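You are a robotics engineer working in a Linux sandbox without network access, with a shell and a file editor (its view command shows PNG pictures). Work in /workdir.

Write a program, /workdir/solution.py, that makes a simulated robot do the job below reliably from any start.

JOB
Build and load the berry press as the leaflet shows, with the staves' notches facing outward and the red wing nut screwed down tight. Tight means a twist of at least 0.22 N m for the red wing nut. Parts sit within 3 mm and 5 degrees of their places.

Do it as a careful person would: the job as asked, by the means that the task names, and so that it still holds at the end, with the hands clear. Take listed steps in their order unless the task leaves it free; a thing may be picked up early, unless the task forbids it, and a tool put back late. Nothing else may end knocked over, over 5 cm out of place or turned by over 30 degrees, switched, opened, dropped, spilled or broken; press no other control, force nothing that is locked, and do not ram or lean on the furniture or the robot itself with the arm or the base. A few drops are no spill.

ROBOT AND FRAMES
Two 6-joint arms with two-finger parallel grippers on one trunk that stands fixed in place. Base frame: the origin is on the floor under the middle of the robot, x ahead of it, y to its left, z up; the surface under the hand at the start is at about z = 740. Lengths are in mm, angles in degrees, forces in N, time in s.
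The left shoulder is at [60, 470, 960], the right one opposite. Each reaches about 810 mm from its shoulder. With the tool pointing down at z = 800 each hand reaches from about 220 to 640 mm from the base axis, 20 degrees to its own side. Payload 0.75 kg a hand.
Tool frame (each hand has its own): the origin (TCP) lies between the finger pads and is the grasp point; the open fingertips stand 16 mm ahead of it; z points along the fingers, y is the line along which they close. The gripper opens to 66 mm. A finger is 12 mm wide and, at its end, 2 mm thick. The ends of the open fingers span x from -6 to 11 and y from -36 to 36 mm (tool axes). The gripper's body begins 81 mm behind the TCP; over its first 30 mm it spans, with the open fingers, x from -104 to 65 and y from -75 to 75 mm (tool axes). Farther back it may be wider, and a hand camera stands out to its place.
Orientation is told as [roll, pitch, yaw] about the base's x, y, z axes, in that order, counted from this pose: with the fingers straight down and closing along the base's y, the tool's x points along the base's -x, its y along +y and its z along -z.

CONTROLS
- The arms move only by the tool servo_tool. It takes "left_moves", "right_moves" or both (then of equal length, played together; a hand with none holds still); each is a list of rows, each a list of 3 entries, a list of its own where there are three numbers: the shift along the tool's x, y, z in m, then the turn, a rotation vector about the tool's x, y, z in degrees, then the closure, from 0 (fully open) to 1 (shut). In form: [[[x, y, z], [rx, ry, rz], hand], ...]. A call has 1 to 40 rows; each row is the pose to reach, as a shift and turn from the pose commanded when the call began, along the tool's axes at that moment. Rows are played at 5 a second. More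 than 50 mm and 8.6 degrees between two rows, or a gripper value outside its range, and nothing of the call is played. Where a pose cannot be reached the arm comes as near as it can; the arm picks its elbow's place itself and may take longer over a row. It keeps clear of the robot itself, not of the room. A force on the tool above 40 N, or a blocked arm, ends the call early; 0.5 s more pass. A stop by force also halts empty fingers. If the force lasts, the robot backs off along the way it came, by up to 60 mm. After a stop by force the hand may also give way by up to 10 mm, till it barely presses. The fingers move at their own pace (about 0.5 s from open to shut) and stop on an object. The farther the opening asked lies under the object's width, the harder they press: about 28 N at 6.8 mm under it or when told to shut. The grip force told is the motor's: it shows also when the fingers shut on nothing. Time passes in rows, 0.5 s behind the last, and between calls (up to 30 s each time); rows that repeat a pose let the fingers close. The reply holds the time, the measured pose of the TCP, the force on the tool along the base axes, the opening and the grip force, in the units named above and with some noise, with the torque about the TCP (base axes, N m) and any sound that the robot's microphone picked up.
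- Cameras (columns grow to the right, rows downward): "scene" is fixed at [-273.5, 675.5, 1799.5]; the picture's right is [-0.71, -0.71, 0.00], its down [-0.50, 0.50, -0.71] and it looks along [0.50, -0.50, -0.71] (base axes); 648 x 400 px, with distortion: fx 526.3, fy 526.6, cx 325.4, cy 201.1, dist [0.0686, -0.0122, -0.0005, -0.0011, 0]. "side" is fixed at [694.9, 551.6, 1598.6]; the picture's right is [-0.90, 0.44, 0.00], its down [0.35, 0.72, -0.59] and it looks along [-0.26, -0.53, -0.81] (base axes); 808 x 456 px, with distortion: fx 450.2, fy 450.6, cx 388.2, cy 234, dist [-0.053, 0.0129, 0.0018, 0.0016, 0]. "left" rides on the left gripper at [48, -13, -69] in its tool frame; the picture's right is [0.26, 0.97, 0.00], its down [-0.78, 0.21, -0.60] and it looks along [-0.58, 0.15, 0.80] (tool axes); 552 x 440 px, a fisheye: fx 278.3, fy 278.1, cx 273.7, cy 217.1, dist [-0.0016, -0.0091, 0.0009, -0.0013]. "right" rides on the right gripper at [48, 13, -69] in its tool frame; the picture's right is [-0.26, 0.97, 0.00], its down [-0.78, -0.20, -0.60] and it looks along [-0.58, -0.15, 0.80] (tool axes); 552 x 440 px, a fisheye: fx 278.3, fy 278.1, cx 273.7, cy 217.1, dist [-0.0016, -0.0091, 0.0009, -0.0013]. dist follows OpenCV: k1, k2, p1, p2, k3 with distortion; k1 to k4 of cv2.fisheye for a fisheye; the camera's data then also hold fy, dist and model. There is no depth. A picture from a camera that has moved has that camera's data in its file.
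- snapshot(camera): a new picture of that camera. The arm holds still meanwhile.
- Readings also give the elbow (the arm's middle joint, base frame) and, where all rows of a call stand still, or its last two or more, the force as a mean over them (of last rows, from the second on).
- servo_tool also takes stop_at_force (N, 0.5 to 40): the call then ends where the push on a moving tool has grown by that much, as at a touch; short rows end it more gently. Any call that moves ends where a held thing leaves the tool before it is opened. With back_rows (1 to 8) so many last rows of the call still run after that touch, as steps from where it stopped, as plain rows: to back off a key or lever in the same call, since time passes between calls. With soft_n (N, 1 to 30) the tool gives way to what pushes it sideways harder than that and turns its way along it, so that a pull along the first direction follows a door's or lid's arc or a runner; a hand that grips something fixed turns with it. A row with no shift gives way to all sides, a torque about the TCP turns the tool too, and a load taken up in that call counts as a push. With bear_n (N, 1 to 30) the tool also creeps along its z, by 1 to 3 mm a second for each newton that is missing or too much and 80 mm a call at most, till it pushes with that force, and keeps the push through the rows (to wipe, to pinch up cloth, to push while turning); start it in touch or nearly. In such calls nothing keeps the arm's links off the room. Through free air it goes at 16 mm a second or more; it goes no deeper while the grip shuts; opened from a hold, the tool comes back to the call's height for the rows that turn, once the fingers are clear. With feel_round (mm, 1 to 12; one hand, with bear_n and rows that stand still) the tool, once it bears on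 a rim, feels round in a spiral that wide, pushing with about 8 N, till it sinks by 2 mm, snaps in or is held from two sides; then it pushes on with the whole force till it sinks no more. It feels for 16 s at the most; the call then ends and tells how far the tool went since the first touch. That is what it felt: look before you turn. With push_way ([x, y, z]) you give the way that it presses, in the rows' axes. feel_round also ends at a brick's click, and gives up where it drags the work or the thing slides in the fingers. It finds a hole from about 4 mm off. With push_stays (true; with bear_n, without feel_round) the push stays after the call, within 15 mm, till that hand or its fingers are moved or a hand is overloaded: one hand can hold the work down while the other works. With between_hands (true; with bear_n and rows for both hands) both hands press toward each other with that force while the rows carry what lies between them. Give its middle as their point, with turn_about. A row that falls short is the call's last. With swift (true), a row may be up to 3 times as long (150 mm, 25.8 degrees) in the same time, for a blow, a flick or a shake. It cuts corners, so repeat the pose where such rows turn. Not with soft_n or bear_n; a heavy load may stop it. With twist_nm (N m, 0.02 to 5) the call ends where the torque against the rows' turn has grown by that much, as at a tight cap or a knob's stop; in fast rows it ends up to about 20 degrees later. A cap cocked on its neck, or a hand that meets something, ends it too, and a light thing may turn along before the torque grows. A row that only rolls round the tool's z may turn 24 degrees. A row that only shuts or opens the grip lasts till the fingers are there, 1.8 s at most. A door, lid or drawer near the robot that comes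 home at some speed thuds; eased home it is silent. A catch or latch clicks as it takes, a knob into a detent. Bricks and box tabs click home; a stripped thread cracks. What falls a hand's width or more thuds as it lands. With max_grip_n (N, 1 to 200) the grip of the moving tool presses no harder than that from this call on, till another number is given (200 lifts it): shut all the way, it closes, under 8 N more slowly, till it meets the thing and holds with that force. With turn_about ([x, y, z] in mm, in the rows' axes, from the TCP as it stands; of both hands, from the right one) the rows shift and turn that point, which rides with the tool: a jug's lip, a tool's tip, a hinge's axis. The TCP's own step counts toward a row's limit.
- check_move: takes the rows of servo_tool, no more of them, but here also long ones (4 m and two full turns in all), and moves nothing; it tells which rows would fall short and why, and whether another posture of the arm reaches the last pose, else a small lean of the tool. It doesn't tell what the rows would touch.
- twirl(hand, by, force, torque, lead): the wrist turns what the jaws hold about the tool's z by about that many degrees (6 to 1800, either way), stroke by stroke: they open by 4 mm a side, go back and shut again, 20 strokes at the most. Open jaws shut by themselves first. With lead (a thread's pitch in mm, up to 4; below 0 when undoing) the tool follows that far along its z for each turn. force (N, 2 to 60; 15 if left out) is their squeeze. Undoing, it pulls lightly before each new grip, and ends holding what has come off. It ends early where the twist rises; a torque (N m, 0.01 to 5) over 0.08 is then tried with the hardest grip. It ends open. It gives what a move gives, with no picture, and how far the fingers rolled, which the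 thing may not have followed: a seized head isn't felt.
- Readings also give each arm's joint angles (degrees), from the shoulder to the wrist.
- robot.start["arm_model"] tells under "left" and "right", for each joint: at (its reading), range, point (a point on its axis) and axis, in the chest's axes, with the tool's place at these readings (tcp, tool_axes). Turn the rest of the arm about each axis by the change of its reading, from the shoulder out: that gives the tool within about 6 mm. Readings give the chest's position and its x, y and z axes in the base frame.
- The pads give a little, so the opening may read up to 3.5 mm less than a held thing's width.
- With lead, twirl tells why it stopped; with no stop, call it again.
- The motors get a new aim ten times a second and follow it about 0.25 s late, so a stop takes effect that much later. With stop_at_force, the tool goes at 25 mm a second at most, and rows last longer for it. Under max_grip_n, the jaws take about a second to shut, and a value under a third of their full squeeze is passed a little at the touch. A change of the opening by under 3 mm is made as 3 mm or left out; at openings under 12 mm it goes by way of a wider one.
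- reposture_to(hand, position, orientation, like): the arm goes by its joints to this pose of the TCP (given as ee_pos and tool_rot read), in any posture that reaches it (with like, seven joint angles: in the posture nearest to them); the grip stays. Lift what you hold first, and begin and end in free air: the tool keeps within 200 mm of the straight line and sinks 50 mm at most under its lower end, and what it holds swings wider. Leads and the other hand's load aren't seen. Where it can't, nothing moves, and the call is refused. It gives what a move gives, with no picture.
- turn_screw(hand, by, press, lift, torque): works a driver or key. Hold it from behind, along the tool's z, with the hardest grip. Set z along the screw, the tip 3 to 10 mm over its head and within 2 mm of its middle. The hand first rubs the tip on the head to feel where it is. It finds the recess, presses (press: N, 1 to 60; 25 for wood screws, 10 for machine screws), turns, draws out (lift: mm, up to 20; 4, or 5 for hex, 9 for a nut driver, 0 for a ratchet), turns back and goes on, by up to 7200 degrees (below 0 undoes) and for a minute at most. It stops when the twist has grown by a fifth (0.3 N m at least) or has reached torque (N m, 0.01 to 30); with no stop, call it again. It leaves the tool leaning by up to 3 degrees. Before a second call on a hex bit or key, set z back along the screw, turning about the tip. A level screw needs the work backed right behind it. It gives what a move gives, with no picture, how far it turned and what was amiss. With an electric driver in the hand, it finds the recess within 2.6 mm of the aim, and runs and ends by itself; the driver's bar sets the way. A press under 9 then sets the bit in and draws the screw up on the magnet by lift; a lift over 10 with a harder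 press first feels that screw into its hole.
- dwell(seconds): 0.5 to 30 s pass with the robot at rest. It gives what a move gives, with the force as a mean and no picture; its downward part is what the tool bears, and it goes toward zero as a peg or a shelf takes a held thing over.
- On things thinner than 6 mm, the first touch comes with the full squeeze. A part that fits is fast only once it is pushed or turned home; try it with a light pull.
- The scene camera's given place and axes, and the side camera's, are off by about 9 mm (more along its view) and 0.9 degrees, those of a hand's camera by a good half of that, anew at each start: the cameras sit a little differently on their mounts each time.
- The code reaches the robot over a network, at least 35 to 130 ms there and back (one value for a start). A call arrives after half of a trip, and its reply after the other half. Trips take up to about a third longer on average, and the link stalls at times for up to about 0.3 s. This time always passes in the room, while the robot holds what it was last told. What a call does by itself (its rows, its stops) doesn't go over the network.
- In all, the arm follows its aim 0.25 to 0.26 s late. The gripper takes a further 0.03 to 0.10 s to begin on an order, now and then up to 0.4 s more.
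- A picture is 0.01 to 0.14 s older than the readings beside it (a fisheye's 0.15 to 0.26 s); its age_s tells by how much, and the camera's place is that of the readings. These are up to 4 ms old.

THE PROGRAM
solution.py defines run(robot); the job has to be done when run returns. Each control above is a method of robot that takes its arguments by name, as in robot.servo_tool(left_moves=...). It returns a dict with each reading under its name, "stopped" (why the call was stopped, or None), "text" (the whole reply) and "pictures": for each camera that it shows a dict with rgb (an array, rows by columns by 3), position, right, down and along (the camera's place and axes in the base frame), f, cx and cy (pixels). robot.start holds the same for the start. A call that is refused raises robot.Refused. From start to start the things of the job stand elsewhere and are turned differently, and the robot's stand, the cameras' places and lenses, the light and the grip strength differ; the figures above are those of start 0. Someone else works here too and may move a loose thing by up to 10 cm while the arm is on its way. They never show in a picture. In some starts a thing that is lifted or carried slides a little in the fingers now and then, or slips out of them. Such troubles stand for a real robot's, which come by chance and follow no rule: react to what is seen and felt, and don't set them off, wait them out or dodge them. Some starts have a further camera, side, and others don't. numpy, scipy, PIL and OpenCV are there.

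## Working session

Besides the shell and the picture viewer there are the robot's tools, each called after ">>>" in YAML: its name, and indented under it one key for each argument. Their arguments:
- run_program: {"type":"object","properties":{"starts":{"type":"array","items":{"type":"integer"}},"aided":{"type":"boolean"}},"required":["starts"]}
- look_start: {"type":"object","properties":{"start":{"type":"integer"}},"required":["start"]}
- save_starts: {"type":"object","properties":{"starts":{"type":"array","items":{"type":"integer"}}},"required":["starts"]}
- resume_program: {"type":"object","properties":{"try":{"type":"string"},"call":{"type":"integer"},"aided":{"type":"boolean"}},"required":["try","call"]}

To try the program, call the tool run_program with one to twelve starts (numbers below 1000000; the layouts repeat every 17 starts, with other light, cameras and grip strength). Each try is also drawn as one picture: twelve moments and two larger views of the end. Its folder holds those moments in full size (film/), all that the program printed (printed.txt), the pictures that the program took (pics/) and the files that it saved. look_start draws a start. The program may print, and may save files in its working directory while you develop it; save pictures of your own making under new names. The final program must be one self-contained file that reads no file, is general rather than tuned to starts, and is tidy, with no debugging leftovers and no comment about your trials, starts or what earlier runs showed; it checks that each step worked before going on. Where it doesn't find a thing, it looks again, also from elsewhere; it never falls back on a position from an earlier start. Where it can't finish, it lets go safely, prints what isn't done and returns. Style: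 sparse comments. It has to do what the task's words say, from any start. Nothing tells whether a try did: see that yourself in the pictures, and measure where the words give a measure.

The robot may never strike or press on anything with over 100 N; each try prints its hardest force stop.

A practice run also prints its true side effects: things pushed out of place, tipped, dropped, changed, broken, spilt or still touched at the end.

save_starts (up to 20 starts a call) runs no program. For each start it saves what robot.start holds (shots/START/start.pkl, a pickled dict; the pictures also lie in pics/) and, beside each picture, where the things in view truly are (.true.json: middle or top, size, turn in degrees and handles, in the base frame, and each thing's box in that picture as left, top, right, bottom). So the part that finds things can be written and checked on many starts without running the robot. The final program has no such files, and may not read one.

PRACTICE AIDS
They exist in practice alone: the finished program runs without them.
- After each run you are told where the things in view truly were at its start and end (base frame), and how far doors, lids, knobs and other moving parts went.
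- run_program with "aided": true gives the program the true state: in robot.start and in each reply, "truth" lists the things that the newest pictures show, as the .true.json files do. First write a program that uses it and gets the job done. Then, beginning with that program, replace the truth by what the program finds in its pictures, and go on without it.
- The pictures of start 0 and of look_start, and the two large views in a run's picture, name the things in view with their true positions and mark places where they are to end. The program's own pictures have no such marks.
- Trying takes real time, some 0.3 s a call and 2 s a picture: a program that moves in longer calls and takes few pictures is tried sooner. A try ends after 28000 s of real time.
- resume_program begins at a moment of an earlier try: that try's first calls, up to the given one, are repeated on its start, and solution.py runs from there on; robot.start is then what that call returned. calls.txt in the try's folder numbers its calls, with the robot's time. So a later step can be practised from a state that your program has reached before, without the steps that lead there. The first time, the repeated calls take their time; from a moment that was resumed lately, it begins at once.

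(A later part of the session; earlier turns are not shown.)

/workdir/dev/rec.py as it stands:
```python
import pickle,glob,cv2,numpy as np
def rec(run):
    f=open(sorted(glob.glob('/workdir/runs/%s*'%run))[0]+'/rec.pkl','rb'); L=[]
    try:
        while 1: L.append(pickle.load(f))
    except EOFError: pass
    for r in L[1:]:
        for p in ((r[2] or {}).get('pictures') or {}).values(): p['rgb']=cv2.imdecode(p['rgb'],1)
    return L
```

```bash
cd /workdir && cat src/40_arm.py src/24_parts.py src/22_base.py
```

```text
# ---------------------------------------------------------------- arms

OPEN = 66.0
SAG = np.array([0, 1.05, 0.55, 0, 0, 0])
FRICTION = np.array([0.12, 0.75, 0.4, 0.15, 0.15, 0.15])
MOUNTS = {'left': motion(np.array([47.7, -12.55, -69.1, -31.169, -23.951, 72.437])),
          'right': motion(np.array([47.4, 12.55, -69.85, -25.687, -33.353, 100.797]))}
LIMITS = np.array([[-174, -103, 3, -174, 1, -174], [174, 69, 177, 174, 124, 174]])
FAST, CARRY, SLOW, CREEP = (46, 8.2), (28, 7), (12, 4), (4, 2)


class Slipped(Exception):
    """A move was cut short, or a part left the fingers."""


class Arm:
    """One arm. Poses are true ones: the joints' offsets, sag and friction are allowed for here."""

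    def __init__(self, robot, side):
        self.robot, self.side = robot, side
        self.mount, self.white = MOUNTS[side], np.zeros(3)
        self.offset = self.bias = self.way = np.zeros(6)
        self.sag, self.closure, self.command, self.synced = SAG, 0.0, None, False
        self.held = self.grasp = self.grip = self.girth = None
        self.note(robot.start)
        self.command = self.q

    def note(self, reply):
        T = np.eye(4)
        T[:3, :3] = Rotation.from_euler('xyz', reply[self.side + '_tool_rot'], degrees=True).as_matrix()
        T[:3, 3] = reply[self.side + '_ee_pos']
        self.reply, self.q = reply, joints(self.side, T @ DOWN)
        self.width, self.squeeze = reply[self.side + '_gripper_width'], reply[self.side + '_grasp_force']
        self.force = np.array(reply[self.side + '_force'])

    @property
    def tool(self):
        return forward(self.side, self.q + self.offset)

    @property
    def askew(self):
        return gap(inv(self.grasp.T), self.grip)[1] > 12

    def sync(self):
        """Makes the commanded pose a known one."""
        T = forward(self.side, self.q - SAG) @ DOWN
        try:
            self.note(self.robot.reposture_to(hand=self.side, position=T[:3, 3].tolist(),
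                                              orientation=Rotation.from_matrix(T[:3, :3]).as_euler('xyz', degrees=True).tolist()))
        except self.robot.Refused:
            return
        self.command, self.synced = joints(self.side, T @ DOWN), True

    def play(self, rows, command, **options):
        self.note(self.robot.servo_tool(**{self.side + '_moves': rows}, **options))
        self.command = command
        if self.reply['stopped']:
            log('STOPPED', self.reply['stopped'])  #D
            why, self.command, self.synced = self.reply['stopped'], self.q - SAG / 2, False
            self.sag, self.way = SAG, np.zeros(6)
            raise Slipped(why)
        if 'out of reach' in self.reply['text']:
            log('SHORT', [l[:170] for l in self.reply['text'].split('\n') if 'out of reach' in l])  #D
            short = gap(forward(self.side, command + SAG), forward(self.side, self.q))[0]
            self.command, self.sag, self.way = self.q - SAG / 2, SAG, np.zeros(6)
            self.sync()
            if short > 14:
                raise Slipped('out of reach')

    def send(self, commands, **options):
        """Plays joint commands as rows, in as few calls as may be."""
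        while commands:
            poses = [forward(self.side, q) for q in [self.command] + commands[:40]]
            n = (np.cumsum([gap(a, b)[1] for a, b in zip(poses, poses[1:])]) < 176).sum()
            steps = [offset(inv(poses[0]) @ T) for T in poses[1:n + 1]]
            self.play([[(d[:3] / 1000).tolist(), d[3:].tolist(), self.closure] for d in steps], commands[n - 1], **options)
            commands = commands[n:]

    def roll(self, angle, pace, **options):
        calls = int(abs(angle) / min(39 * pace, 190)) + 1
        rows = [[[0, 0, 0], [0, 0, float(a)], self.closure] for a in np.linspace(0, angle / calls, int(abs(angle) / calls / pace) + 2)[1:]]
        for _ in range(calls):
            self.play(rows, self.command + [0, 0, 0, 0, 0, angle / calls], **options)

    def rows(self, path, pace):
        """Commands, a row apart, along a path of true joint angles; friction is led by its width."""
        q, line = self.q, [self.command]
        for goal in np.asarray(path) - self.offset:
            self.way = np.where(np.abs(goal - q) > 0.04, np.sign(goal - q), self.way)
            q = np.where(np.abs(goal - q) > 0.04, goal, q)
            end = np.clip(q - self.sag + FRICTION * self.way, *LIMITS)
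            line.extend(np.linspace(line[-1], end, int(np.abs(end - line[-1]).max() / 3) + 2)[1:])
        poses = [forward(self.side, q) for q in line]
        length = np.cumsum([0] + [max(np.divide(gap(a, b), pace)) + 1e-6 for a, b in zip(poses, poses[1:])])
        marks = np.linspace(0, length[-1], int(length[-1]) + 2)[1:]
        return list(np.transpose([np.interp(marks, length, column) for column in np.transpose(line)]))

    def follow(self, path, pace=SLOW, rest=2, **options):
        rows = self.rows(path, pace)
        self.send(rows + rows[-1:] * rest, **options)
        sag = np.clip(self.q - self.command + FRICTION * self.way, SAG - 0.6, SAG + 0.6)
        self.sag = self.sag + (sag - self.sag) * [0.5, 1, 1, 0.3, 0.3, 0.3]

    def line(self, goal, start=None):
        """Joint angles along a straight move of the tool."""
        start = self.tool if start is None else start
        d = change(start, goal)
        steps = np.linspace(0, 1, int(norm(d[:3]) / 12) + 2)[1:]
        return [joints(self.side, shifted(pose(*start[:3, 3]) @ turn(d[3:] * s) @ pose(*-start[:3, 3]) @ start, d[:3] * s))
                for s in steps]

    def move(self, goal, pace=SLOW, **options):
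        self.follow(self.line(goal), pace, **options)

    def miss(self, goal, point):
        return np.r_[apply(goal, point) - apply(self.tool, point), change(self.tool, goal)[3:]]

    def settle(self, goal, point=np.zeros(3), within=0.5):
        """Brings a point that rides with the tool to its place."""
        for _ in range(3):
            d = self.miss(goal, point)
            if norm(d[:2]) < 3.5 and abs(d[2]) < 2 and norm(d[3:5]) < 1.2:
                break
            self.move(goal)
        self.steer(goal, point, within)

    def steer(self, goal, point, within):
        """Takes out what the point is off sideways, by the wrist, which has the least friction."""
        for _ in range(4):
            d = self.miss(goal, point)
            if norm(d[:2]) < within and abs(d[5]) < 0.8:
                break
            J = jacobian(self.side, self.q + self.offset)
            J[:3] += np.cross(np.radians(J[3:].T), self.tool[:3, :3] @ point).T
            weight = np.array([3, 3, 0.2, 0.3, 0.3, 1])
            dq = np.linalg.lstsq(J[:, 3:] * weight[:, None], d * weight, rcond=None)[0]
            self.way = self.way * [0, 0, 0, 1, 1, 1]
            self.follow([self.q + self.offset + np.r_[0, 0, 0, np.clip(dq, -2, 2)]], rest=1)
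        log('settled', self.miss(goal, point))  #D

    def ease(self):
        """Takes the strain off the joints, where the hand is."""
        self.sag, self.way = SAG, np.zeros(6)
        self.send(self.rows([self.q + self.offset], SLOW))

    def open(self, width=OPEN):
        self.held, self.closure = None, 1 - min(width, OPEN) / OPEN
        for _ in range(3):
            try:
                return self.send([self.command] * 3, max_grip_n=200)
            except Slipped:
                self.sync()

    def close(self, force):
        self.closure = 1.0
        self.send([self.command] * 3, max_grip_n=force)

    def picture(self):
        return self.robot.snapshot(camera=self.side)['pictures'][self.side]

    def view(self, pic=None, q=None, width=None):
        q = self.q if q is None else q
        view = View(pic or self.picture(), forward(self.side, q + self.offset), self.mount, self.white,
                    fingers(width or self.width, held=True, seen=0))
        view.side, view.q = self.side, q
        return view

    def adopt(self, view):
        """Takes the tool pose that a fit has found."""
        self.offset = joints(self.side, view.tool) - view.q

    def tune_camera(self, shots):
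        """The table's colour, and the camera's place as the open fingers show it."""
        grid = np.mgrid[60:500:6, 20:200:6].reshape(2, -1).T
        samples = []
        for pic, q in shots:
            view = self.view(pic, q)
            P = view.on_level(grid, TABLE)
            u, v = grid[view.lens.inside(grid) & (P[:, 0] > 300) & (P[:, 0] < 620) & (np.abs(P[:, 1]) < 560)].T
            samples.append(np.log(pic['rgb'][v, u] + 10.0))
        self.white = np.median(np.vstack(samples), 0)
        mean = dict(shots[0][0], rgb=np.mean([pic['rgb'] for pic, _ in shots], 0))
        fits = []
        for depth in (0, -6, 6):
            view, pair = View(mean, np.eye(4), MOUNTS[self.side] @ pose(z=depth), self.white), fingers(self.width)
            fit(view, pair, (4, 4, 4, 0.35, 0.35, 0.35), reach=36)
            fits.append((min(finger.score for finger in pair), view.camera))
        self.mount = max(fits, key=lambda f: f[0])[1]
        log(self.side, 'mount', change(MOUNTS[self.side], self.mount), [round(f[0], 2) for f in fits])  #D


def arc(r, y, n):
    a = np.degrees(np.arcsin(y / r))
    return [polar(b, r)[:2] for b in np.linspace(a, 180 - a, n)]


def stave_shape():
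    trunk = [(a * x, b * y, z) for a in (-1, 1) for b in (-1, 1) for x, y, z in ((13.6, 6.2, 0), (14.5, 7, 5), (14.5, 7, 77.6))]
    tenon = [(14.5, -7, 77.6), (14.5, 1.6, 77.6), (14.5, 1.6, 90), (13.3, -1.8, 95), (13.3, -6.8, 95), (14.5, -7, 90)]
    s = Shape('oak').hull(trunk, step=2, sharp=40)
    return s.hull([(a * x, y, z) for a in (-1, 1) for x, y, z in tenon], step=2, sharp=40)


def hoop_shape(Ri=67, Ro=73, H=16, L=91.5, lw=10.2, Rc=68.5, zc=7):
    s = Shape('green').lathe([(Rc, 0), (Ro, 0), (Ro, H), (Ri, H), (Ri, zc)], sharp=50)
    for side in (-1, 1):
        s.box((side * (Ro - 1), side * L), (-lw, lw), (0, H), step=2.5)
    return s


def bag_shape():
    rings = ((43.7, 13.2, 0), (48.9, 11.1, 17.6), (47.7, 10.7, 53), (45.4, 12.5, 59.1), (38, 19.5, 62))
    return Shape('berry').hull([(x, y - 29.5, z) for r, flat, z in rings for x, y in arc(r, flat, 17)], step=3, sharp=80)


def board_shape(R=53, H=13.7, ky=28, kr=7.8, kb=5.8, kh=40, y0=0.3, hr=9):
    s = Shape('beech')
    outer, inner = arc(R, y0, 25), arc(hr, y0, 5)
    for k in range(4):
        s.hull([(x, y - 26.5, z) for x, y in outer[6 * k:6 * k + 7] + inner[k:k + 2] for z in (0, H)], step=3, sharp=40,
               keep=lambda a, b: norm(a - b) < 30 or max(a[1], b[1]) < -26)
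    return s.lathe([(0, H), (kb, H), (kr, kh), (0, kh)], centre=(0, ky - 26.5), step=2, hide=(1,))


def block_shape():
    return Shape('walnut').box((-11.1, 11.1), (-27.1, 27.1), (0.9, 35.1), step=2.5)


def plate_shape(R=37.6, t=5.5, rb=15.8, H=19.5, rh=7.6):
    s = Shape('grey').lathe([(rh, t - 0.5), (R, t - 0.5), (R, t), (rb, t), (rb, H), (rh, H)], step=2.5, hide=(0,))
    return s.lathe([(rh, 0), (R - 1, 0), (R - 1, t - 1), (rh, t - 1)], weight=0)


def nut_shape(R=16.6, H=24.8, rh=6.7, L=44.5, t=5.3, z0=5.4, z1=24.4, ze=13.8, xe=33):
    s = Shape('red').lathe([(rh, 0), (R, 0), (R, H), (rh, H)], step=2.5)
    for side in (-1, 1):
        s.hull([(side * x, y, z) for y in (-t, t) for x, z in ((14, z0), (xe, z0), (L, ze), (L, z1), (14, z1))], step=2.5, sharp=50)
    return s


def rack_shape():
    s = Shape().box((-116, 116), (-44, 44), (-8, 0), weight=0)
    for y in ((-44, -38.5), (-22.5, -16), (16, 22.5), (38.5, 44)):
        s.box((-116, 116), y, (0, 10), weight=0)
    return s


class Kind:
    """A kind of part, or a group of them: shape, the turn after which it looks the same, and its level as supplied."""

    def __init__(self, name, shape, period, level=TABLE, slots=(np.eye(4),), reversible=False):
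        self.name, self.shape, self.period, self.level, self.reversible = name, shape, period, level, reversible
        self.parts = [(shape, at) for at in slots]
        corners = np.vstack([apply(at, np.vstack(shape.corners)) for at in slots])
        self.middle = (corners.min(0) + corners.max(0)) / 2
        self.radius = np.linalg.norm(corners - self.middle, axis=1).max()

    def resting(self, rotvec):
        """The pose, over the origin and touching its level, of a part that is turned so."""
        T = turn(rotvec) @ pose(*-self.middle)
        return shifted(T, -apply(T, self.shape.skin(4))[:, 2].min() * EZ)

    def settled(self, T):
        """A measured pose, made upright where it is nearly so and kept out of the table."""
        if self.reversible and lean_of(T) > 90:
            T = T @ pose(*self.middle) @ turn(180 * EX) @ pose(*-self.middle)
        p = apply(T, self.middle)
        for level in (TABLE, self.level):
            if lean_of(T) < 6 and abs(p[2] - self.middle[2] - level) < 4.5:
                return pose(p[0], p[1], level, yaw_of(T)) @ pose(*-self.middle[:2])
        return shifted(T, max(0, TABLE - apply(T, self.shape.skin(4))[:, 2].min()) * EZ)


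BAG = Kind('pulp bag', bag_shape(), 360, TABLE + 4)
STAVE = Kind('stave', stave_shape(), 360, TABLE + 8)
HOOP = Kind('hoop', hoop_shape(), 180, reversible=True)
BOARD = Kind('half board', board_shape(), 360)
BLOCK = Kind('block', block_shape(), 180, reversible=True)
PLATE = Kind('plate', plate_shape(), 15)
NUT = Kind('wing nut', nut_shape(), 180)
BAG_PAIR = Kind('tray', BAG.shape, 180, BAG.level, [pose(yaw=a) @ pose(y=35) for a in (0, 180)])
STAVE_ROWS = Kind('rack', STAVE.shape, 360, STAVE.level, [pose(x, y) for y in (30, -30) for x in range(-88, 89, 44)])
RACK = Kind('rack', rack_shape(), 180)
TRAY = Kind('tray', Shape().box((-68, 68), (-77, 77), (-4, 12), weight=0), 180)
HEAP = Kind('heap', Shape().box((-45, 45), (-45, 45), (95, 100), weight=0), 90)


def base_shape():
    s = Shape('green').lathe([(0, 39.7), (91.6, 39.7), (93.5, 46), (97, 62), (91.5, 62), (91.5, FLOOR), (0, FLOOR)], hide=(5,), sharp=40)
    top, slant = 67.3, np.tan(np.radians(18))
    for k in range(10):
        at = pose(yaw=18 + 36 * k)
        wall = [(77.3, FLOOR), (77.3, top), (72.1, top), (70.2, 64.6), (70.2, FLOOR)]
        s.hull(apply(at, [(r, side * r * slant, z) for side in (-1, 1) for r, z in wall]), sharp=35,
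               keep=lambda a, b: min(a[2], b[2]) > 60 and norm(a - b) > 20)
        lip = [(50.6, FLOOR), (50.6, top), (54.2, top), (55.2, 65.5), (55.2, FLOOR)]
        s.hull(apply(at, [(r, y, z) for y in (-10, 10) for r, z in lip]), sharp=35, keep=lambda a, b: max(a[2], b[2]) > 60)
        wedge = [(59, 3.2, FLOOR), (59, 3.2, 64), (59.6, 2.2, top), (73.4, 7.9, FLOOR), (73.4, 7.9, 64), (73.4, 6.7, top)]
        s.hull(apply(pose(yaw=36 * k), [(r, side * y, z) for side in (-1, 1) for r, y, z in wedge]), sharp=35,
               keep=lambda a, b: min(a[2], b[2]) > 66)
    s.prism([(-9.1, FLOOR), (9.1, FLOOR), (6.4, 57.4), (-6.4, 57.4)], (-46, 46))
    leg = [(105.7, 10, 2.5), (88, 10, 2.5), (76.6, 12.8, 39.7), (50, 12.8, 39.7)]
    for a in (90, 210, 330):
        s.hull(apply(pose(yaw=a), [(r, side * y, z) for side in (-1, 1) for r, y, z in leg]), keep=lambda a, b: min(a[2], b[2]) < 30)
    return s


FLOOR, SPINDLE_TOP = 50.0, 216.0
BASE = base_shape()
SPINDLE = Shape('steel').lathe([(0, 57), (6.9, 57), (6.9, SPINDLE_TOP - 4), (3.9, SPINDLE_TOP), (0, SPINDLE_TOP)], hide=(1,))
PRESS = [(BASE, np.eye(4)), (SPINDLE, np.eye(4))]
SPOUT = Shape().box((-8, 8), (-127, -85), (15, 50), weight=0)
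```

```bash
cd /workdir && python3 dev/dg.py 034 2>&1 | cut -c1-600; cat dev/pm.py | head -40; cat lg
```

```text
start80 strokes 13 stave:noroute@316 stave:noroute@316 hoop:amiss@352 board:amiss@486 :real2336@756 
start81 strokes 14 bag:amiss@109 bag:amiss@158 bag:amiss@176 hoop:amiss@417 block:amiss@593 :real2627@923 
start82 strokes 13 :STOP(force)@88 bag:amiss@150 hoop:amiss@384 hoop:amiss@406 board:snag@430 board:snag@449 board:snag@491 board:snag@522 board:snag@555 board:snag@577 board:LOST-board@588 block:amiss@713 block:amiss@788 :real2990@1025 
start83 strokes 14 bag:STOP(left)@66 bag:DROP@66 bag:LOST-bag@70 bag:amiss@143 hoop:amiss@399 board:STOP(left)@427 board:DROP@427 board:LOST-board@431 board:STOP(left)@455 board:DROP@455 board:LOST-board@459 board:amiss@568 block:amiss@616 :real2640@906 
start84 strokes 13 :STOP(force)@55 stave:snag@289 stave:tries26(0.42)@356 hoop:amiss@382 hoop:amiss@406 :real2511@818 
start85 strokes 13 bag:snag@112 bag:amiss@132 hoop:amiss@363 hoop:amiss@388 :real2369@758 
start86 strokes 14 bag:amiss@103 bag:snag@134 bag:snag@161 bag:snag@176 hoop:amiss@558 hoop:amiss@582 hoop:amiss@726 hoop:amiss@748 :real2908@1066 
start87 strokes 14 bag:amiss@87 bag:amiss@107 hoop:amiss@397 block:amiss@641 :real2512@898 
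start88 strokes 0 stave:LOST-stave@320 stave:STOP(left)@464 stave:DROP@464 hoop:amiss@548 hoop:amiss@572 hoop:amiss@593 hoop:amiss@614 board:LOST-board@617 :real2363@853 
start89 strokes 14 hoop:amiss@361 plate:LOST-plate@604 :real2548@869 
"""pm.py cols scale RUN:call[:back] ... : the snapshot at or before a call (back = earlier ones), with what is known drawn in"""
from replay import *
L=[]
for a in sys.argv[3:]:
    run,c,*k=a.split(':'); C=calls(run); S=[n for n in sorted(C) if n<=int(c) and C[n][0]=='snapshot']; n=S[-1-int(k[0] if k else 0)]
    p=list(C[n][2]['pictures'].values())[0]; im=draw(p['rgb'],[],s=1)[100:,40:-40].copy(); cv2.putText(im,'%s:%d'%(run[-3:],n),(4,20),0,.7,(0,0,255),2); L.append(im)
out(L,int(sys.argv[1]),s=float(sys.argv[2]))
#!/bin/bash
# lg RUN [pattern] : compact log
f=$(ls -d /workdir/runs/$1* | head -1)/log.txt
grep -v '^left_\|^rig\|^  ' $f | grep -E "${2:-.}" | sed -E 's/ +/ /g; s/\[ /[/g; s/ \]/]/g; s/-0\.([] ])/0\1/g; s/\.([] ])/\1/g' | cut -c1-${W:-150}
```

```bash
cd /workdir && grep -n "half board\|SNAGGED\|sunk to\|gate\|^.*move \|grip " runs/034_start82/log.txt | sed -n '/half board/,$p' | head -90 | cut -c1-170
```

```text
19:[40 62] found half board [ 400.8 -286.7  740.     0.     0.  -160.3] 0.84
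20:[40 62] found half board [ 280.7 -354.5  740.    -0.    -0.    93. ] 0.74
56:[93 197] move right 133 lean 12 [ 292.7 -150.2  744. ] [343.9  38.7 790. ] True
64:[107 229] grip 0.65 0.75 [ 0.1 -0.3  3.2 -0.   0.1  0.2]
67:[114 238] grip 0.76 0.76 [-0.  -0.   0.1  0.   0.  -0. ]
69:[114 238] gate [ 0.9 -0.1 -1.2  0.8 -0.3 -0.5]
70:[115 240] sunk to 7.50 [ 0.6  0.3 -7.   1.  -0.4 -0.5] [1.4 2.1 2.5]
72:[117 241] grip 0.80 0.79 [ 0. -0. -0.  0.  0. -0.]
74:[117 241] gate [ 0.2 -0.5  0.2  1.4 -0.5 -0.5]
75:[118 243] sunk to 0.50 [-0.6 -0.9 -0.1  1.4 -0.4 -0.5] [ 0.8 -0.5  2.6]
80:[124 250] move right 116 lean 35 [ 362.7 -147.6  744. ] [285.   41.8 790. ] True
87:[133 269] grip 0.45 0.59 [-1.2 -0.5  1.4 -1.  -0.1  2. ]
90:[139 275] grip 0.58 0.58 [-0. -0.  0.  0. -0.  0.]
92:[139 275] gate [-0.8 -0.1 -0.8 -0.1  0.   0.1]
93:[140 278] sunk to 7.50 [ 0.2 -0.3 -7.4 -0.2 -0.1 -0.1] [ 0.4 -0.3  1.8]
95:[141 278] grip 0.61 0.61 [-0.1  0.   0.   0.1  0.  -0.1]
97:[141 278] gate [ 0.1  0.  -1.2 -0.3 -0.1 -0. ]
98:[142 279] sunk to 0.50 [ 0.5 -0.8 -1.7 -0.4 -0.1 -0.1] [0.5 0.1 2.2]
104:[150 288] move left 210 lean 12 [284.5  39.6 790. ] [285.   41.8 790. ] True
111:[153 297] move left 1 lean 12 [483.3 440.  748. ] [330.6 -20.3 790. ] True
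119:[163 324] grip 0.76 0.76 [-0.1  0.   0.3 -0.2  0.3 -0.1]
122:[170 333] grip 0.76 0.76 [-0.1  0.   0.3 -0.1 -0.  -0.1]
124:[170 333] gate [ 0.3 -0.2 -1.1 -0.1  0.   0.3]
125:[171 336] sunk to 7.50 [-0.1 -0.5 -8.  -0.1  0.2 -0. ] [-1.1  2.4  3.4]
126:[172 337] sunk to -2.00 [ 0.   0.1  1.2 -0.1  0.1  0.2] [ 0.3 -1.1  4. ]
130:[176 342] move left 12 lean 12 [507.5 265.7 748. ] [363.2   0.8 790. ] True
137:[187 364] grip 0.63 0.63 [ 0.1  0.1  0.2 -0.3  0.3 -0.2]
140:[191 369] grip 0.70 0.70 [ 0.1  0.   0.1 -0.1  0.1 -0.1]
142:[191 369] gate [-0.4 -0.3 -1.8 -0.   0.  -0.3]
143:[192 372] sunk to 7.50 [-0.2 -0.6 -7.3  0.1  0.  -0.1] [-0.9  2.   1.8]
144:[193 373] sunk to -2.00 [-0.2 -0.4  1.1  0.  -0.  -0.4] [ 0.7 -1.   3.5]
148:[197 378] move left 11 lean 0 [566.9 273.9 748. ] [291.9 -18.2 790. ] True
155:[207 400] grip 0.67 0.67 [ 0.3  0.1  0.4 -0.1  0.7 -0.4]
158:[212 406] grip 0.69 0.69 [ 0.1  0.   0.  -0.1  0.   0.1]
160:[212 406] gate [ 0.6  0.7 -1.2  0.3 -0.1  0.1]
161:[213 409] sunk to 7.50 [ 0.7  0.9 -8.8  0.4  0.   0.1] [ 0.8 -2.   3.2]
162:[214 410] sunk to -2.00 [1.  0.5 1.4 0.4 0.1 0.1] [ 0.6 -3.7  8.1]
166:[218 414] move left 0 lean 0 [542.8 448.3 748. ] [377.1  36.9 790. ] True
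173:[228 438] grip 0.74 0.74 [ 0.1  0.   0.7 -0.3  0.7 -0.1]
176:[232 444] grip 0.75 0.75 [-0.2  0.   0.3 -0.  -0.1 -0.1]
178:[232 444] gate [-0.2 -0.2  0.2  0.1 -0.1  0.4]
179:[233 445] sunk to 7.50 [ -0.3  -0.  -10.4   0.2  -0.1   0.4] [ 0.7 -0.6  3.6]
180:[234 447] sunk to -2.00 [-0.2  0.1  1.9  0.2 -0.1  0.4] [ 1.  -1.7  7.1]
184:[238 452] move left 11 lean 0 [501.5 309.3 748. ] [261.9   6.2 790. ] True
191:[247 471] grip 0.69 0.69 [-0.   0.   0.1 -0.3  0.4 -0.2]
194:[250 475] grip 0.70 0.70 [ 0.   0.1  0.1 -0.1  0.   0.1]
196:[250 475] gate [-0.3  0.4  0.4  0.1 -0.2 -0.1]
197:[251 477] sunk to 7.50 [ 0.4 -0.3 -8.3  0.1 -0.4 -0.1] [-0.4  0.   3.5]
198:[252 479] sunk to -2.00 [ 0.5  0.1  1.7  0.2 -0.3  0. ] [0.8 0.2 3.3]
202:[256 483] move left 0 lean 0 [548.8 404.7 748. ] [367.1  74.4 790. ] True
209:[265 505] grip 0.75 0.75 [ 0.1  0.1  0.8 -0.3  0.8 -0.2]
212:[271 512] grip 0.76 0.76 [-0.2  0.   0.4 -0.  -0.1  0.1]
214:[271 512] gate [-0.8  0.4  0.9  0.2  0.2  0. ]
215:[272 515] sunk to 7.50 [ 1.2  0.3 -6.2  0.3 -0.1  0.1] [-3.1  4.3  1.4]
216:[273 516] sunk to -2.00 [ 0.6  1.1  0.3  0.3 -0.1  0.1] [0.  1.  4.3]
220:[277 520] move left 11 lean 0 [560.9 317.5 748. ] [251.9  43.6 790. ] True
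227:[288 543] grip 0.70 0.72 [ 0.2 -0.1 -0.4 -0.2  0.4 -0.2]
230:[292 547] grip 0.74 0.72 [ 0.2  0.  -0.2 -0.1  0.  -0. ]
232:[292 547] gate [-0.   0.6  0.   0.4 -0.2  0.2]
233:[293 549] sunk to 7.50 [-0.1  0.5 -8.1  0.3 -0.3  0.1] [-0.1  0.3  3.3]
234:[294 551] sunk to -2.00 [ 0.3  0.4  1.4  0.4 -0.3  0.1] [ 1.  -0.8  7.8]
238:[298 555] move left 0 lean 0 [489.4 396.5 748. ] [337.   98.8 790. ] True
245:[309 579] grip 0.75 0.76 [ 0.2  0.1  0.1 -0.2  0.9 -0.3]
248:[315 585] grip 0.76 0.76 [-0.1  0.   0.1 -0.  -0.   0. ]
250:[315 585] gate [-0.7 -0.3 -0.3 -0.1  0.2 -0. ]
251:[316 588] sunk to 7.50 [ 1.   0.8 -7.5  0.2 -0.1  0.1] [ 0.5 -0.3  4.2]
252:[317 589] sunk to -2.00 [ 0.3  0.9  1.8  0.  -0.2  0. ] [ 1.8 -1.2  6.4]
256:[321 593] move left 11 lean 0 [495.4 352.9 748. ] [265.8  79.8 790. ] True
263:[330 611] grip 0.71 0.72 [-0.1  0.1  0.3 -0.4  0.4 -0.3]
266:[335 616] grip 0.70 0.71 [ 0.2  0.   0.  -0.1  0.1 -0. ]
268:[335 616] gate [-0.3  0.5  0.1  0.1  0.2  0.1]
269:[336 619] sunk to 7.50 [-0.4  0.5 -7.8 -0.1 -0.1  0. ] [0.8 0.6 4. ]
270:[337 620] sunk to -2.00 [-0.1 -0.6  2.1  0.   0.1  0. ] [ 0.4 -1.7  7.2]
274:[341 624] move left 11 lean 0 [554.9 361.1 748. ] [298.3 100.8 790. ] True
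281:[350 643] grip 0.75 0.76 [-0.1 -0.  -0.3 -0.3  0.2 -0.3]
284:[356 649] grip 0.74 0.75 [ 0.1  0.  -0.2 -0.   0.1 -0. ]
286:[356 649] gate [ 1.  -0.6 -0.4 -0.3  0.   0.5]
288:[359 652] grip 0.74 0.74 [ 0.1  0.  -0.2 -0.   0.1 -0. ]
290:[359 652] gate [-0.  -0.  -0.4 -0.2  0.2 -0.1]
291:[360 654] sunk to 7.50 [-0.3 -0.4 -7.  -0.2  0.1  0. ] [ 0.4 -0.2  4. ]
292:[361 655] sunk to -2.00 [-0.2 -0.8  1.  -0.2  0.1  0.1] [0.2 0.1 5.6]
297:[365 660] move left 25 lean 0 [326.  319.9 740. ] [314.5  40.3 867.6] True
304:[374 679] grip 0.65 0.63 [ 0.7 -0.2 -0.4 -0.3 -0.2  0.2]
307:[378 684] grip 0.64 0.63 [ 0.1 -0.1 -0.2 -0.2 -0.  -0. ]
309:[378 684] gate [-0.4  0.5 -0.6  0.3  0.5 -0.1]
310:[379 687] sunk to 8.50 [-0.7  1.8 -8.3  0.5  0.4  0. ] [ 0.1 -1.4  0.5]
314:[384 692] move right 61 lean 0 [315.4  39.6 867.6] [314.5  40.3 867.6] True
322:[395 710] grip 0.31 0.41 [ 1.4 -0.5 -2.9 -1.3  0.2 -0.9]
324:[395 710] gate [-1.5 -1.2  3.9  0.5  0.3  0.7]
326:[400 716] grip 0.40 0.40 [ 0.  -0.  -0.2  0.   0.2  0. ]
```

```bash
cd /workdir && ./lg 034_start82 | awk -F'[][ ]' '$2>=404 && $2<=680' | grep -v "settled\|arrived" | cut -c1-140 | head -120
```

```text
[406 723] PLACED hoop score 0.52 [0 -0.2 -2.4 0.5 -0.2]
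[406 723] seated hoop score 0.49 [1.8 -1.2 0 0 0.8] AMISS 
[406 723] plan hoop 0 cost 7.7 120 [26]
[406 723] move right 61 lean 0 [313.2 38.5 867.6] [314.5 40.3 867.6] True
[408 725] sight hoop score 0.52 merit 0.20 [-0.3 -0.1 -0.5 0 -0.4 -0.3] [-0.4 2.3 -0.3 0.1 0.5 0.2]
[408 725] fine after all hoop [1.5 -1.3 -0.5 0.4 0.5] 
[408 725] MARK hoop real 1202
[408 725] plan half board 0 cost 5.5 18 [97, 81]
[408 725] move right 14 lean 24 [280.7 -354.5 740] [341.9 38.8 852] True
[410 729] sight half board score 0.73 merit 0.71 [5.5 -4.2 0 0 0 -0.4] [-1.7 -2.5 -0.5 -0.2 0.2 0]
[414 735] gripped 14.60 15 29.30 [0 -0.3 0 0.2 0.1 0.1]
[418 746] grip 0.70 0.73 [-1.3 -0.5 -1.1 -0.7 -0.7 0]
[418 746] aim 0.62 [0 3.2 1.4 -0.2 -0.4 0]
[423 753] grip 0.68 0.69 [0 0 -0.1 0.1 0.4 -0.2]
[423 753] aim 0.58 [0.7 -0.2 -0.5 -0.4 0.2 0.1]
[423 753] gate [-0.1 0.4 3 0.3 -0.6 0.4]
[424 756] sunk to 32 [-0.1 -0.6 -35.6 0 -0.6 0.5] [-0.3 -1 2.9]
[425 757] sunk to 32 [0.2 -0.3 -34 0.1 -0.6 0.5] [1.4 0.2 2.8]
[426 758] sunk to 32 [-0.2 -0.1 -31.1 0 -0.5 0.6] [2.2 3.6 4.5]
[427 759] sunk to 29 [-0.4 -0.2 -30.8 0 -0.5 0.5] [-0.6 -2.1 3.7]
[428 759] grip 0.65 0.66 [-0.4 0.1 0.1 0.2 1.8 0]
[429 761] sunk to 24 [-3.1 1.3 -25.4 -0.1 -0.3 0.4] [2.1 0.6 6.4]
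[430 761] grip 0.40 0.63 [1 -0.2 -0.6 1 7.9 1.5]
[430 761] SNAGGED (5.806719882933306, 9.713683936184653)
[433 766] grip 0.69 0.70 [0.3 0 -0.1 0.1 1.1 0.1]
[433 766] aim 0.61 [0 2.5 1 0 -0.1 -0.1]
[439 774] grip 0.64 0.65 [0 0 0.1 0 0.7 0.1]
[439 774] aim 0.58 [0.4 -0.7 0.1 -0.1 0.3 0.3]
[439 774] gate [-0.1 -0.1 -2.9 -0.6 -0.4 -0.5]
[440 776] sunk to 32 [-0.5 -0.2 -40.7 -0.6 -0.4 -0.5] [5.7 8.3 1.6]
[441 777] sunk to 32 [-0.4 -0.3 -37.8 -0.6 -0.4 -0.5] [6.1 8.7 1.9]
[442 778] sunk to 32 [-0.4 -0.4 -34.6 -0.6 -0.4 -0.6] [5.7 8.8 1.9]
[443 779] sunk to 32 [-0.9 0.3 -31.1 -0.5 -0.4 -0.6] [6.1 8.3 2.7]
[444 780] sunk to 29 [-1.2 -0.1 -31.1 -0.7 -0.4 -0.6] [3.5 4.8 2.2]
[445 780] grip 0.64 0.65 [0 0 0 0.1 1.9 0]
[448 784] sunk to 24 [-5.4 3 -19.6 -0.6 -0.7 0.6] [7.2 7.2 5.4]
[449 784] grip 0.34 0.59 [0.9 -0.1 -0.5 1 14.3 3.6]
[449 784] SNAGGED (14.135608120843118, 28.098226330558695)
[452 793] grip 0.58 0.59 [0.5 0.1 -0.7 0.1 0.5 -0.1]
[454 796] sunk to -2 [0 0 1.6 -0.1 0 0] [0.7 1 4.7]
[458 801] plan half board 0 cost 7.1 18 [97, 99]
[458 801] move right 14 lean 24 [463 -340 740] [341.9 38.8 852] True
[460 804] sight half board score 0.78 merit 0.69 [-3.5 -0.4 0 0 0 -0.5] [0.5 1.7 2.4 0.1 0.5 0]
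[465 812] gripped 14.60 15 29.50 [-0.3 -0.4 1.7 0 0 0]
[468 819] grip 0.53 0.65 [1 -0.5 -0.3 -0.3 -0.9 -0.1]
[468 819] aim 0.60 [-0.7 1.4 0.2 -0.1 -0.4 0]
[477 831] grip 0.70 0.70 [0.1 0 0 0 -0.2 0]
[477 831] aim 0.57 [0.6 -1.1 0.1 -0.2 0.2 -0.2]
[477 831] gate [-0.7 0.7 1.2 0.3 -0.3 0]
[478 833] sunk to 32 [-1 1.7 -37.1 0.5 -0.2 0.1] [1.8 0.3 3.4]
[481 836] sunk to 32 [1.2 -0.3 -34.4 -0.1 -0.6 -0.4] [0.2 -1.6 2.7]
[483 839] sunk to 32 [-0.9 0.9 -29.9 0.1 -0.4 0.2] [-3.9 -4.9 1.6]
[484 840] sunk to 29 [-2.2 0.4 -29.8 0.1 0 -0.1] [0.1 -2.3 2.8]
[485 840] grip 0.64 0.66 [-0.4 0.1 0.2 0.1 3.2 -0.1]
[490 846] sunk to 24 [-2.6 1.3 -26.1 -0.4 -0.7 0] [-4.9 -8.5 2.4]
[491 846] grip 0.49 0.65 [1 -0.1 -0.3 0.8 5.9 2.7]
[491 846] SNAGGED (2.9459922886296313, 8.471295479800824)
[494 852] grip 0.70 0.71 [0.4 -0.1 -0.2 0 0.6 0.1]
[494 852] aim 0.60 [0 1.1 0 0.1 0 0.1]
[500 859] grip 0.68 0.68 [0 -0.1 0.2 0 -0.4 0]
[500 859] aim 0.57 [0.7 -0.4 0.5 -0.1 0.3 0.1]
[500 859] gate [-1 0.2 -0.2 0.4 -0.1 -0.2]
[501 861] sunk to 32 [-1.9 -0.4 -36.1 0.1 -0.1 -0.1] [7.8 10.8 1.8]
[506 867] sunk to 32 [-0.5 -0.3 -38.1 -0.1 -0.8 0] [5.1 5.8 2.3]
[507 868] sunk to 32 [-0.7 -0.4 -37.1 -0.1 -0.8 0.1] [2.4 2.5 2.2]
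[512 873] sunk to 32 [-1.2 -0.8 -34.6 -0.4 -1 0.1] [5.9 6.7 2.2]
[516 877] sunk to 32 [-1 -0.3 -32 -0.4 -1.1 0.2] [0.7 0.9 0]
[517 878] sunk to 29 [-2.8 0.4 -29.2 -0.4 -1 0.2] [-9.1 -13 -0.8]
[518 878] grip 0.50 0.66 [0.2 -0.2 0.1 0.5 4.5 0.9]
[521 883] sunk to 24 [-2.6 1.2 -25.5 -0.6 -1.4 0] [-0.3 -2.8 3.9]
[522 883] grip 0.46 0.64 [0.6 0 0.1 0.4 4.9 2]
[522 883] SNAGGED (6.518326144295505, 18.634215061387117)
[525 892] grip 0.62 0.62 [0.4 0 -0.6 -0.1 0.5 -0.3]
[527 894] sunk to -2 [1.5 0.4 1.2 0 -0.3 0] [0.7 0.6 5.1]
[531 900] plan half board 0 cost 9.1 18 [97, 99]
[531 900] move right 14 lean 24 [463 -340 740] [341.9 38.8 852] True
[533 903] sight half board score 0.82 merit 0.78 [-6.1 1.4 0 0 0 -0.6] [-0.8 2.7 2.4 0.4 0.6 -0.1]
[537 911] gripped 14.60 15 29.10 [-0.6 0.8 0.7 0.1 -0.1 0.1]
[540 918] grip 0.68 0.70 [0.5 -0.1 -0.2 -0.3 -1.2 0.6]
[540 918] aim 0.60 [-0.7 0.5 0.2 -0.2 -0.3 0]
[548 929] grip 0.68 0.70 [0.2 0 -0.1 -0.1 -0.1 0]
[548 929] aim 0.58 [0.5 -0.9 0.1 -0.2 0.1 -0.3]
[548 929] gate [-0.7 0.5 -3.2 0.2 -0.3 0.3]
[549 931] sunk to 32 [-0.2 0.4 -40.6 0.1 -0.4 0.2] [-3.6 -5 0.2]
[550 932] sunk to 32 [-0.4 0.3 -36.2 0.2 -0.5 0.2] [1.7 1.7 2.6]
[551 933] sunk to 32 [-0.4 0.5 -32.2 0.1 -0.4 0] [1.1 1.8 3.4]
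[552 934] sunk to 29 [-0.8 0.2 -32 0 -0.3 0] [-2 -3.8 2.1]
[553 934] grip 0.67 0.70 [0.7 -0.4 0.3 0.4 1.8 -0.4]
[554 936] sunk to 24 [-1.8 1.6 -22.6 0.1 -0.3 0] [-1 -1.6 2.9]
[555 936] grip 0.39 0.67 [0.1 0 0.1 0.6 6.6 1.2]
[555 936] SNAGGED (2.442031186858897, 7.448876993610867)
[558 941] grip 0.70 0.71 [0.1 0 -0.1 0 0.4 0]
[558 941] aim 0.61 [-1 0.6 0.1 0.2 -0.4 -0.1]
[562 947] grip 0.68 0.67 [0 0 0.2 0 -0.5 0.1]
[562 947] aim 0.60 [1.2 -0.2 -0.4 -0.1 0.3 0.3]
[562 947] gate [-0.9 0.6 -2 0.5 -0.4 -0.5]
[566 951] grip 0.67 0.67 [0 0 0 0 -0.1 0]
[566 951] aim 0.58 [0.4 0.1 -0.2 -0.1 0.2 0.1]
[566 951] gate [0 -0.7 0.3 0.2 -0.1 -0.3]
[567 953] sunk to 32 [-1 -0.3 -38 0.1 -0.2 -0.2] [12.2 16 0.4]
[571 958] sunk to 32 [-0.9 1 -31.5 0.4 -0.1 0] [3.1 5.4 1.6]
[572 959] sunk to 29 [-1.2 0.6 -31 0.3 0 0] [-4.3 -5.1 0.6]
[573 959] grip 0.68 0.68 [0 0 0 0 0 0.1]
[576 963] sunk to 24 [-2 1.5 -22 0 -0.4 0] [-2.1 -3.1 1.1]
[577 963] grip 0.41 0.63 [0.4 0 -0.1 0.3 7.8 1.2]
[577 963] SNAGGED (5.94757659982296, 15.217808858461407)
[580 972] grip 0.62 0.63 [0.5 0 -0.6 0 0.4 -0.3]
[582 975] sunk to -2 [-0.3 0.1 1.3 -0.2 -0.2 0.3] [0.3 -0.3 3.5]
[586 980] plan half board 0 cost 9.6 18 [97, 99]
[586 980] move right 66 lean 0 [400.8 -286.7 740] [463 -80 740] False
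[588 984] sight half board score 0.08 merit 0.00 [-5.8 9.5 0 0 0 -0.4] [-2.9 1.3 -0.4 0.2 0.5 0]
[588 984] LOST half board [400.8 -286.7 740]
[590 986] search (1.12, array([340 , -326.1, 740 , -161.3])) (0.26, array([323 , -326.6, 740 , 160]))
[590 986] plan half board 0 cost 10.0 18 [99, 96]
[590 986] move right 44 lean 0 [340 -326.1 740] [463 -80 740] False
[592 991] sight half board score 0.66 merit 0.63 [-1.9 -2.8 0 0 0 0.7] [-0.4 -1.4 0.3 -0.1 0.4 0]
[595 996] gripped 14.60 15 29.10 [-0.8 0 -0.1 0.4 -0.1 -0.1]
[598 1002] grip 0.65 0.65 [-1.2 0.1 -1.3 0.3 -0.1 0.1]
[601 1006] sunk to -2 [2.4 0.7 1.3 0 -0.5 0.3] [-6.8 -6 6.3]
[605 1012] plan half board 0 cost 5.4 18 [99, 53]
```

```bash
cd /workdir/dev && python3 pm.py 3 0.9 034_start82:426 034_start82:430 034_start82:491 && ls ../runs/034_start82/ov | tr '\n' ' ' | cut -c1-900
```

```text
042_1.jpg 055_2.jpg 058_3.jpg 075_4.jpg 078_5.jpg 093_6.jpg 096_7.jpg 1002_175.jpg 1013_176.jpg 1024_177.jpg 107_8.jpg 114_9.jpg 117_10.jpg 124_11.jpg 124_12.jpg 126_13.jpg 133_14.jpg 139_15.jpg 141_16.jpg 150_17.jpg 150_18.jpg 153_19.jpg 156_20.jpg 156_21.jpg 163_22.jpg 170_23.jpg 176_24.jpg 179_25.jpg 187_26.jpg 191_27.jpg 197_28.jpg 200_29.jpg 207_30.jpg 212_31.jpg 218_32.jpg 221_33.jpg 228_34.jpg 232_35.jpg 238_36.jpg 241_37.jpg 247_38.jpg 250_39.jpg 256_40.jpg 259_41.jpg 265_42.jpg 271_43.jpg 277_44.jpg 280_45.jpg 288_46.jpg 292_47.jpg 298_48.jpg 302_49.jpg 309_50.jpg 315_51.jpg 321_52.jpg 324_53.jpg 330_54.jpg 335_55.jpg 341_56.jpg 344_57.jpg 350_58.jpg 356_59.jpg 359_60.jpg 365_61.jpg 368_62.jpg 374_63.jpg 378_64.jpg 384_65.jpg 384_66.jpg 387_67.jpg 395_68.jpg 400_69.jpg 406_70.jpg 406_71.jpg 408_72.jpg 410_73.jpg 418_74.jpg 423_75.jpg 428_76.jpg 430_77.jpg 433_78.jpg 439_79.jpg 4
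```

```bash
cd /workdir/dev && python3 pm.py 2 1.4 034_start82:423 034_start82:428 034_start82:430 034_start82:449
```

```text
(no output)
```

View /workdir/tmp/a.png

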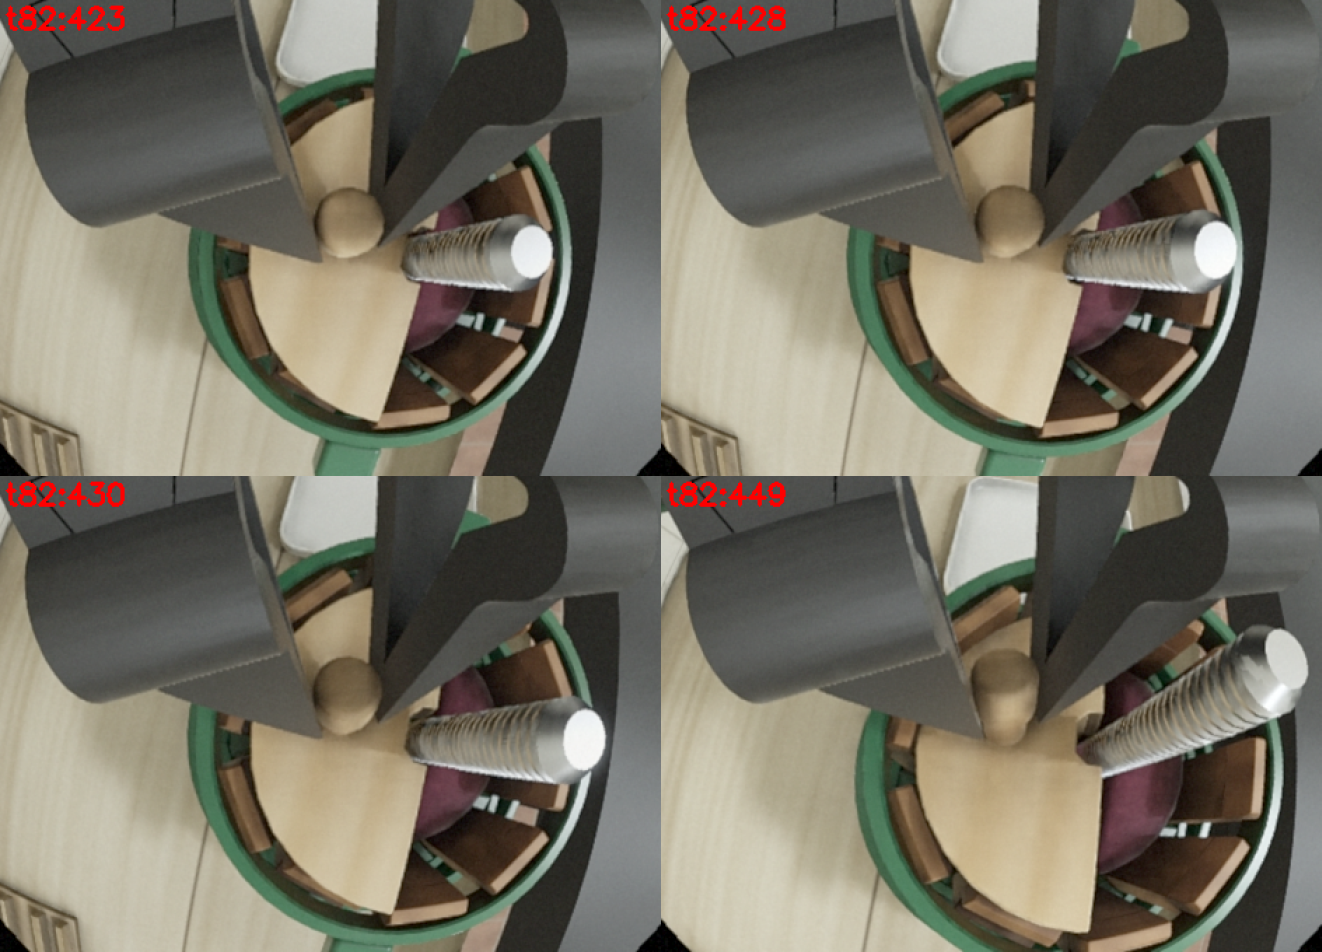

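```bash
cd /workdir/dev && cat replay.py | head -60; python3 - <<'E'
import cv2
L=[cv2.imread('../runs/034_start82/ov/'+n) for n in ('408_72.jpg','423_75.jpg')]
print(L[0].shape)
import numpy as np
cv2.imwrite('../tmp/a.png',np.hstack(L))
E
```

```text
"""state(run,call) -> builder at that checkpoint, whose arms' picture() gives the recorded one"""
from tools import *
from rec import rec as _rec
import functools,time
use(globals()); exec(open('/workdir/dev/harness.py').read())
def log(*a): print(*['%.2f'%x if isinstance(x,(float,np.floating)) else x for x in a])
SHOWN=[]
def overlay(view,bodies,s=2,label=''):
    B=list(bodies.values()) if isinstance(bodies,dict) else bodies; th=solids(view,B); G=[]
    for b in B:
        for sh,at in b.parts if b.seen else ():
            t=Trace(view,sh,b.placed(view)@at,th); G+=[(t.uv[t.rim],(0,255,255) if b.held else (0,0,255)),(t.uv[~t.rim],(255,255,0) if b.held else (255,0,255))]
    return draw(view.pic['rgb'],G,s=s,label=label)
def show(view,bodies): SHOWN.append((view,bodies))
def out(L,cols=2,crop=None,s=1):
    if os.path.exists('/workdir/tmp/a.png'): os.remove('/workdir/tmp/a.png')
    if crop: L=[a[crop[1]:crop[3],crop[0]:crop[2]] for a in L]
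    grid([cv2.resize(a,None,fx=s,fy=s,interpolation=cv2.INTER_AREA) for a in L],cols)
@functools.lru_cache(3)
def calls(run): return {r[2]['call']:r for r in _rec(run)[1:] if r[2]}
class Fake(_Rec):
    start=pickle.load(open('/workdir/shots/0/start.pkl','rb'))
    def __init__(s,run,call): s.run,s.call=run,call
    def snapshot(s,camera): return calls(s.run)[s.call][2]
def state(run,call):
    global RESUME
    RESUME=sorted(glob.glob('/workdir/runs/%s*'%run))[0]+'/ck/%d.pkl'%call
    b=revive(Builder(Fake(run,call)))
    try: b.arm=b.arms[calls(run)[call][1]['camera']]
    except KeyError: pass
    return b
(880, 1104, 3)
```

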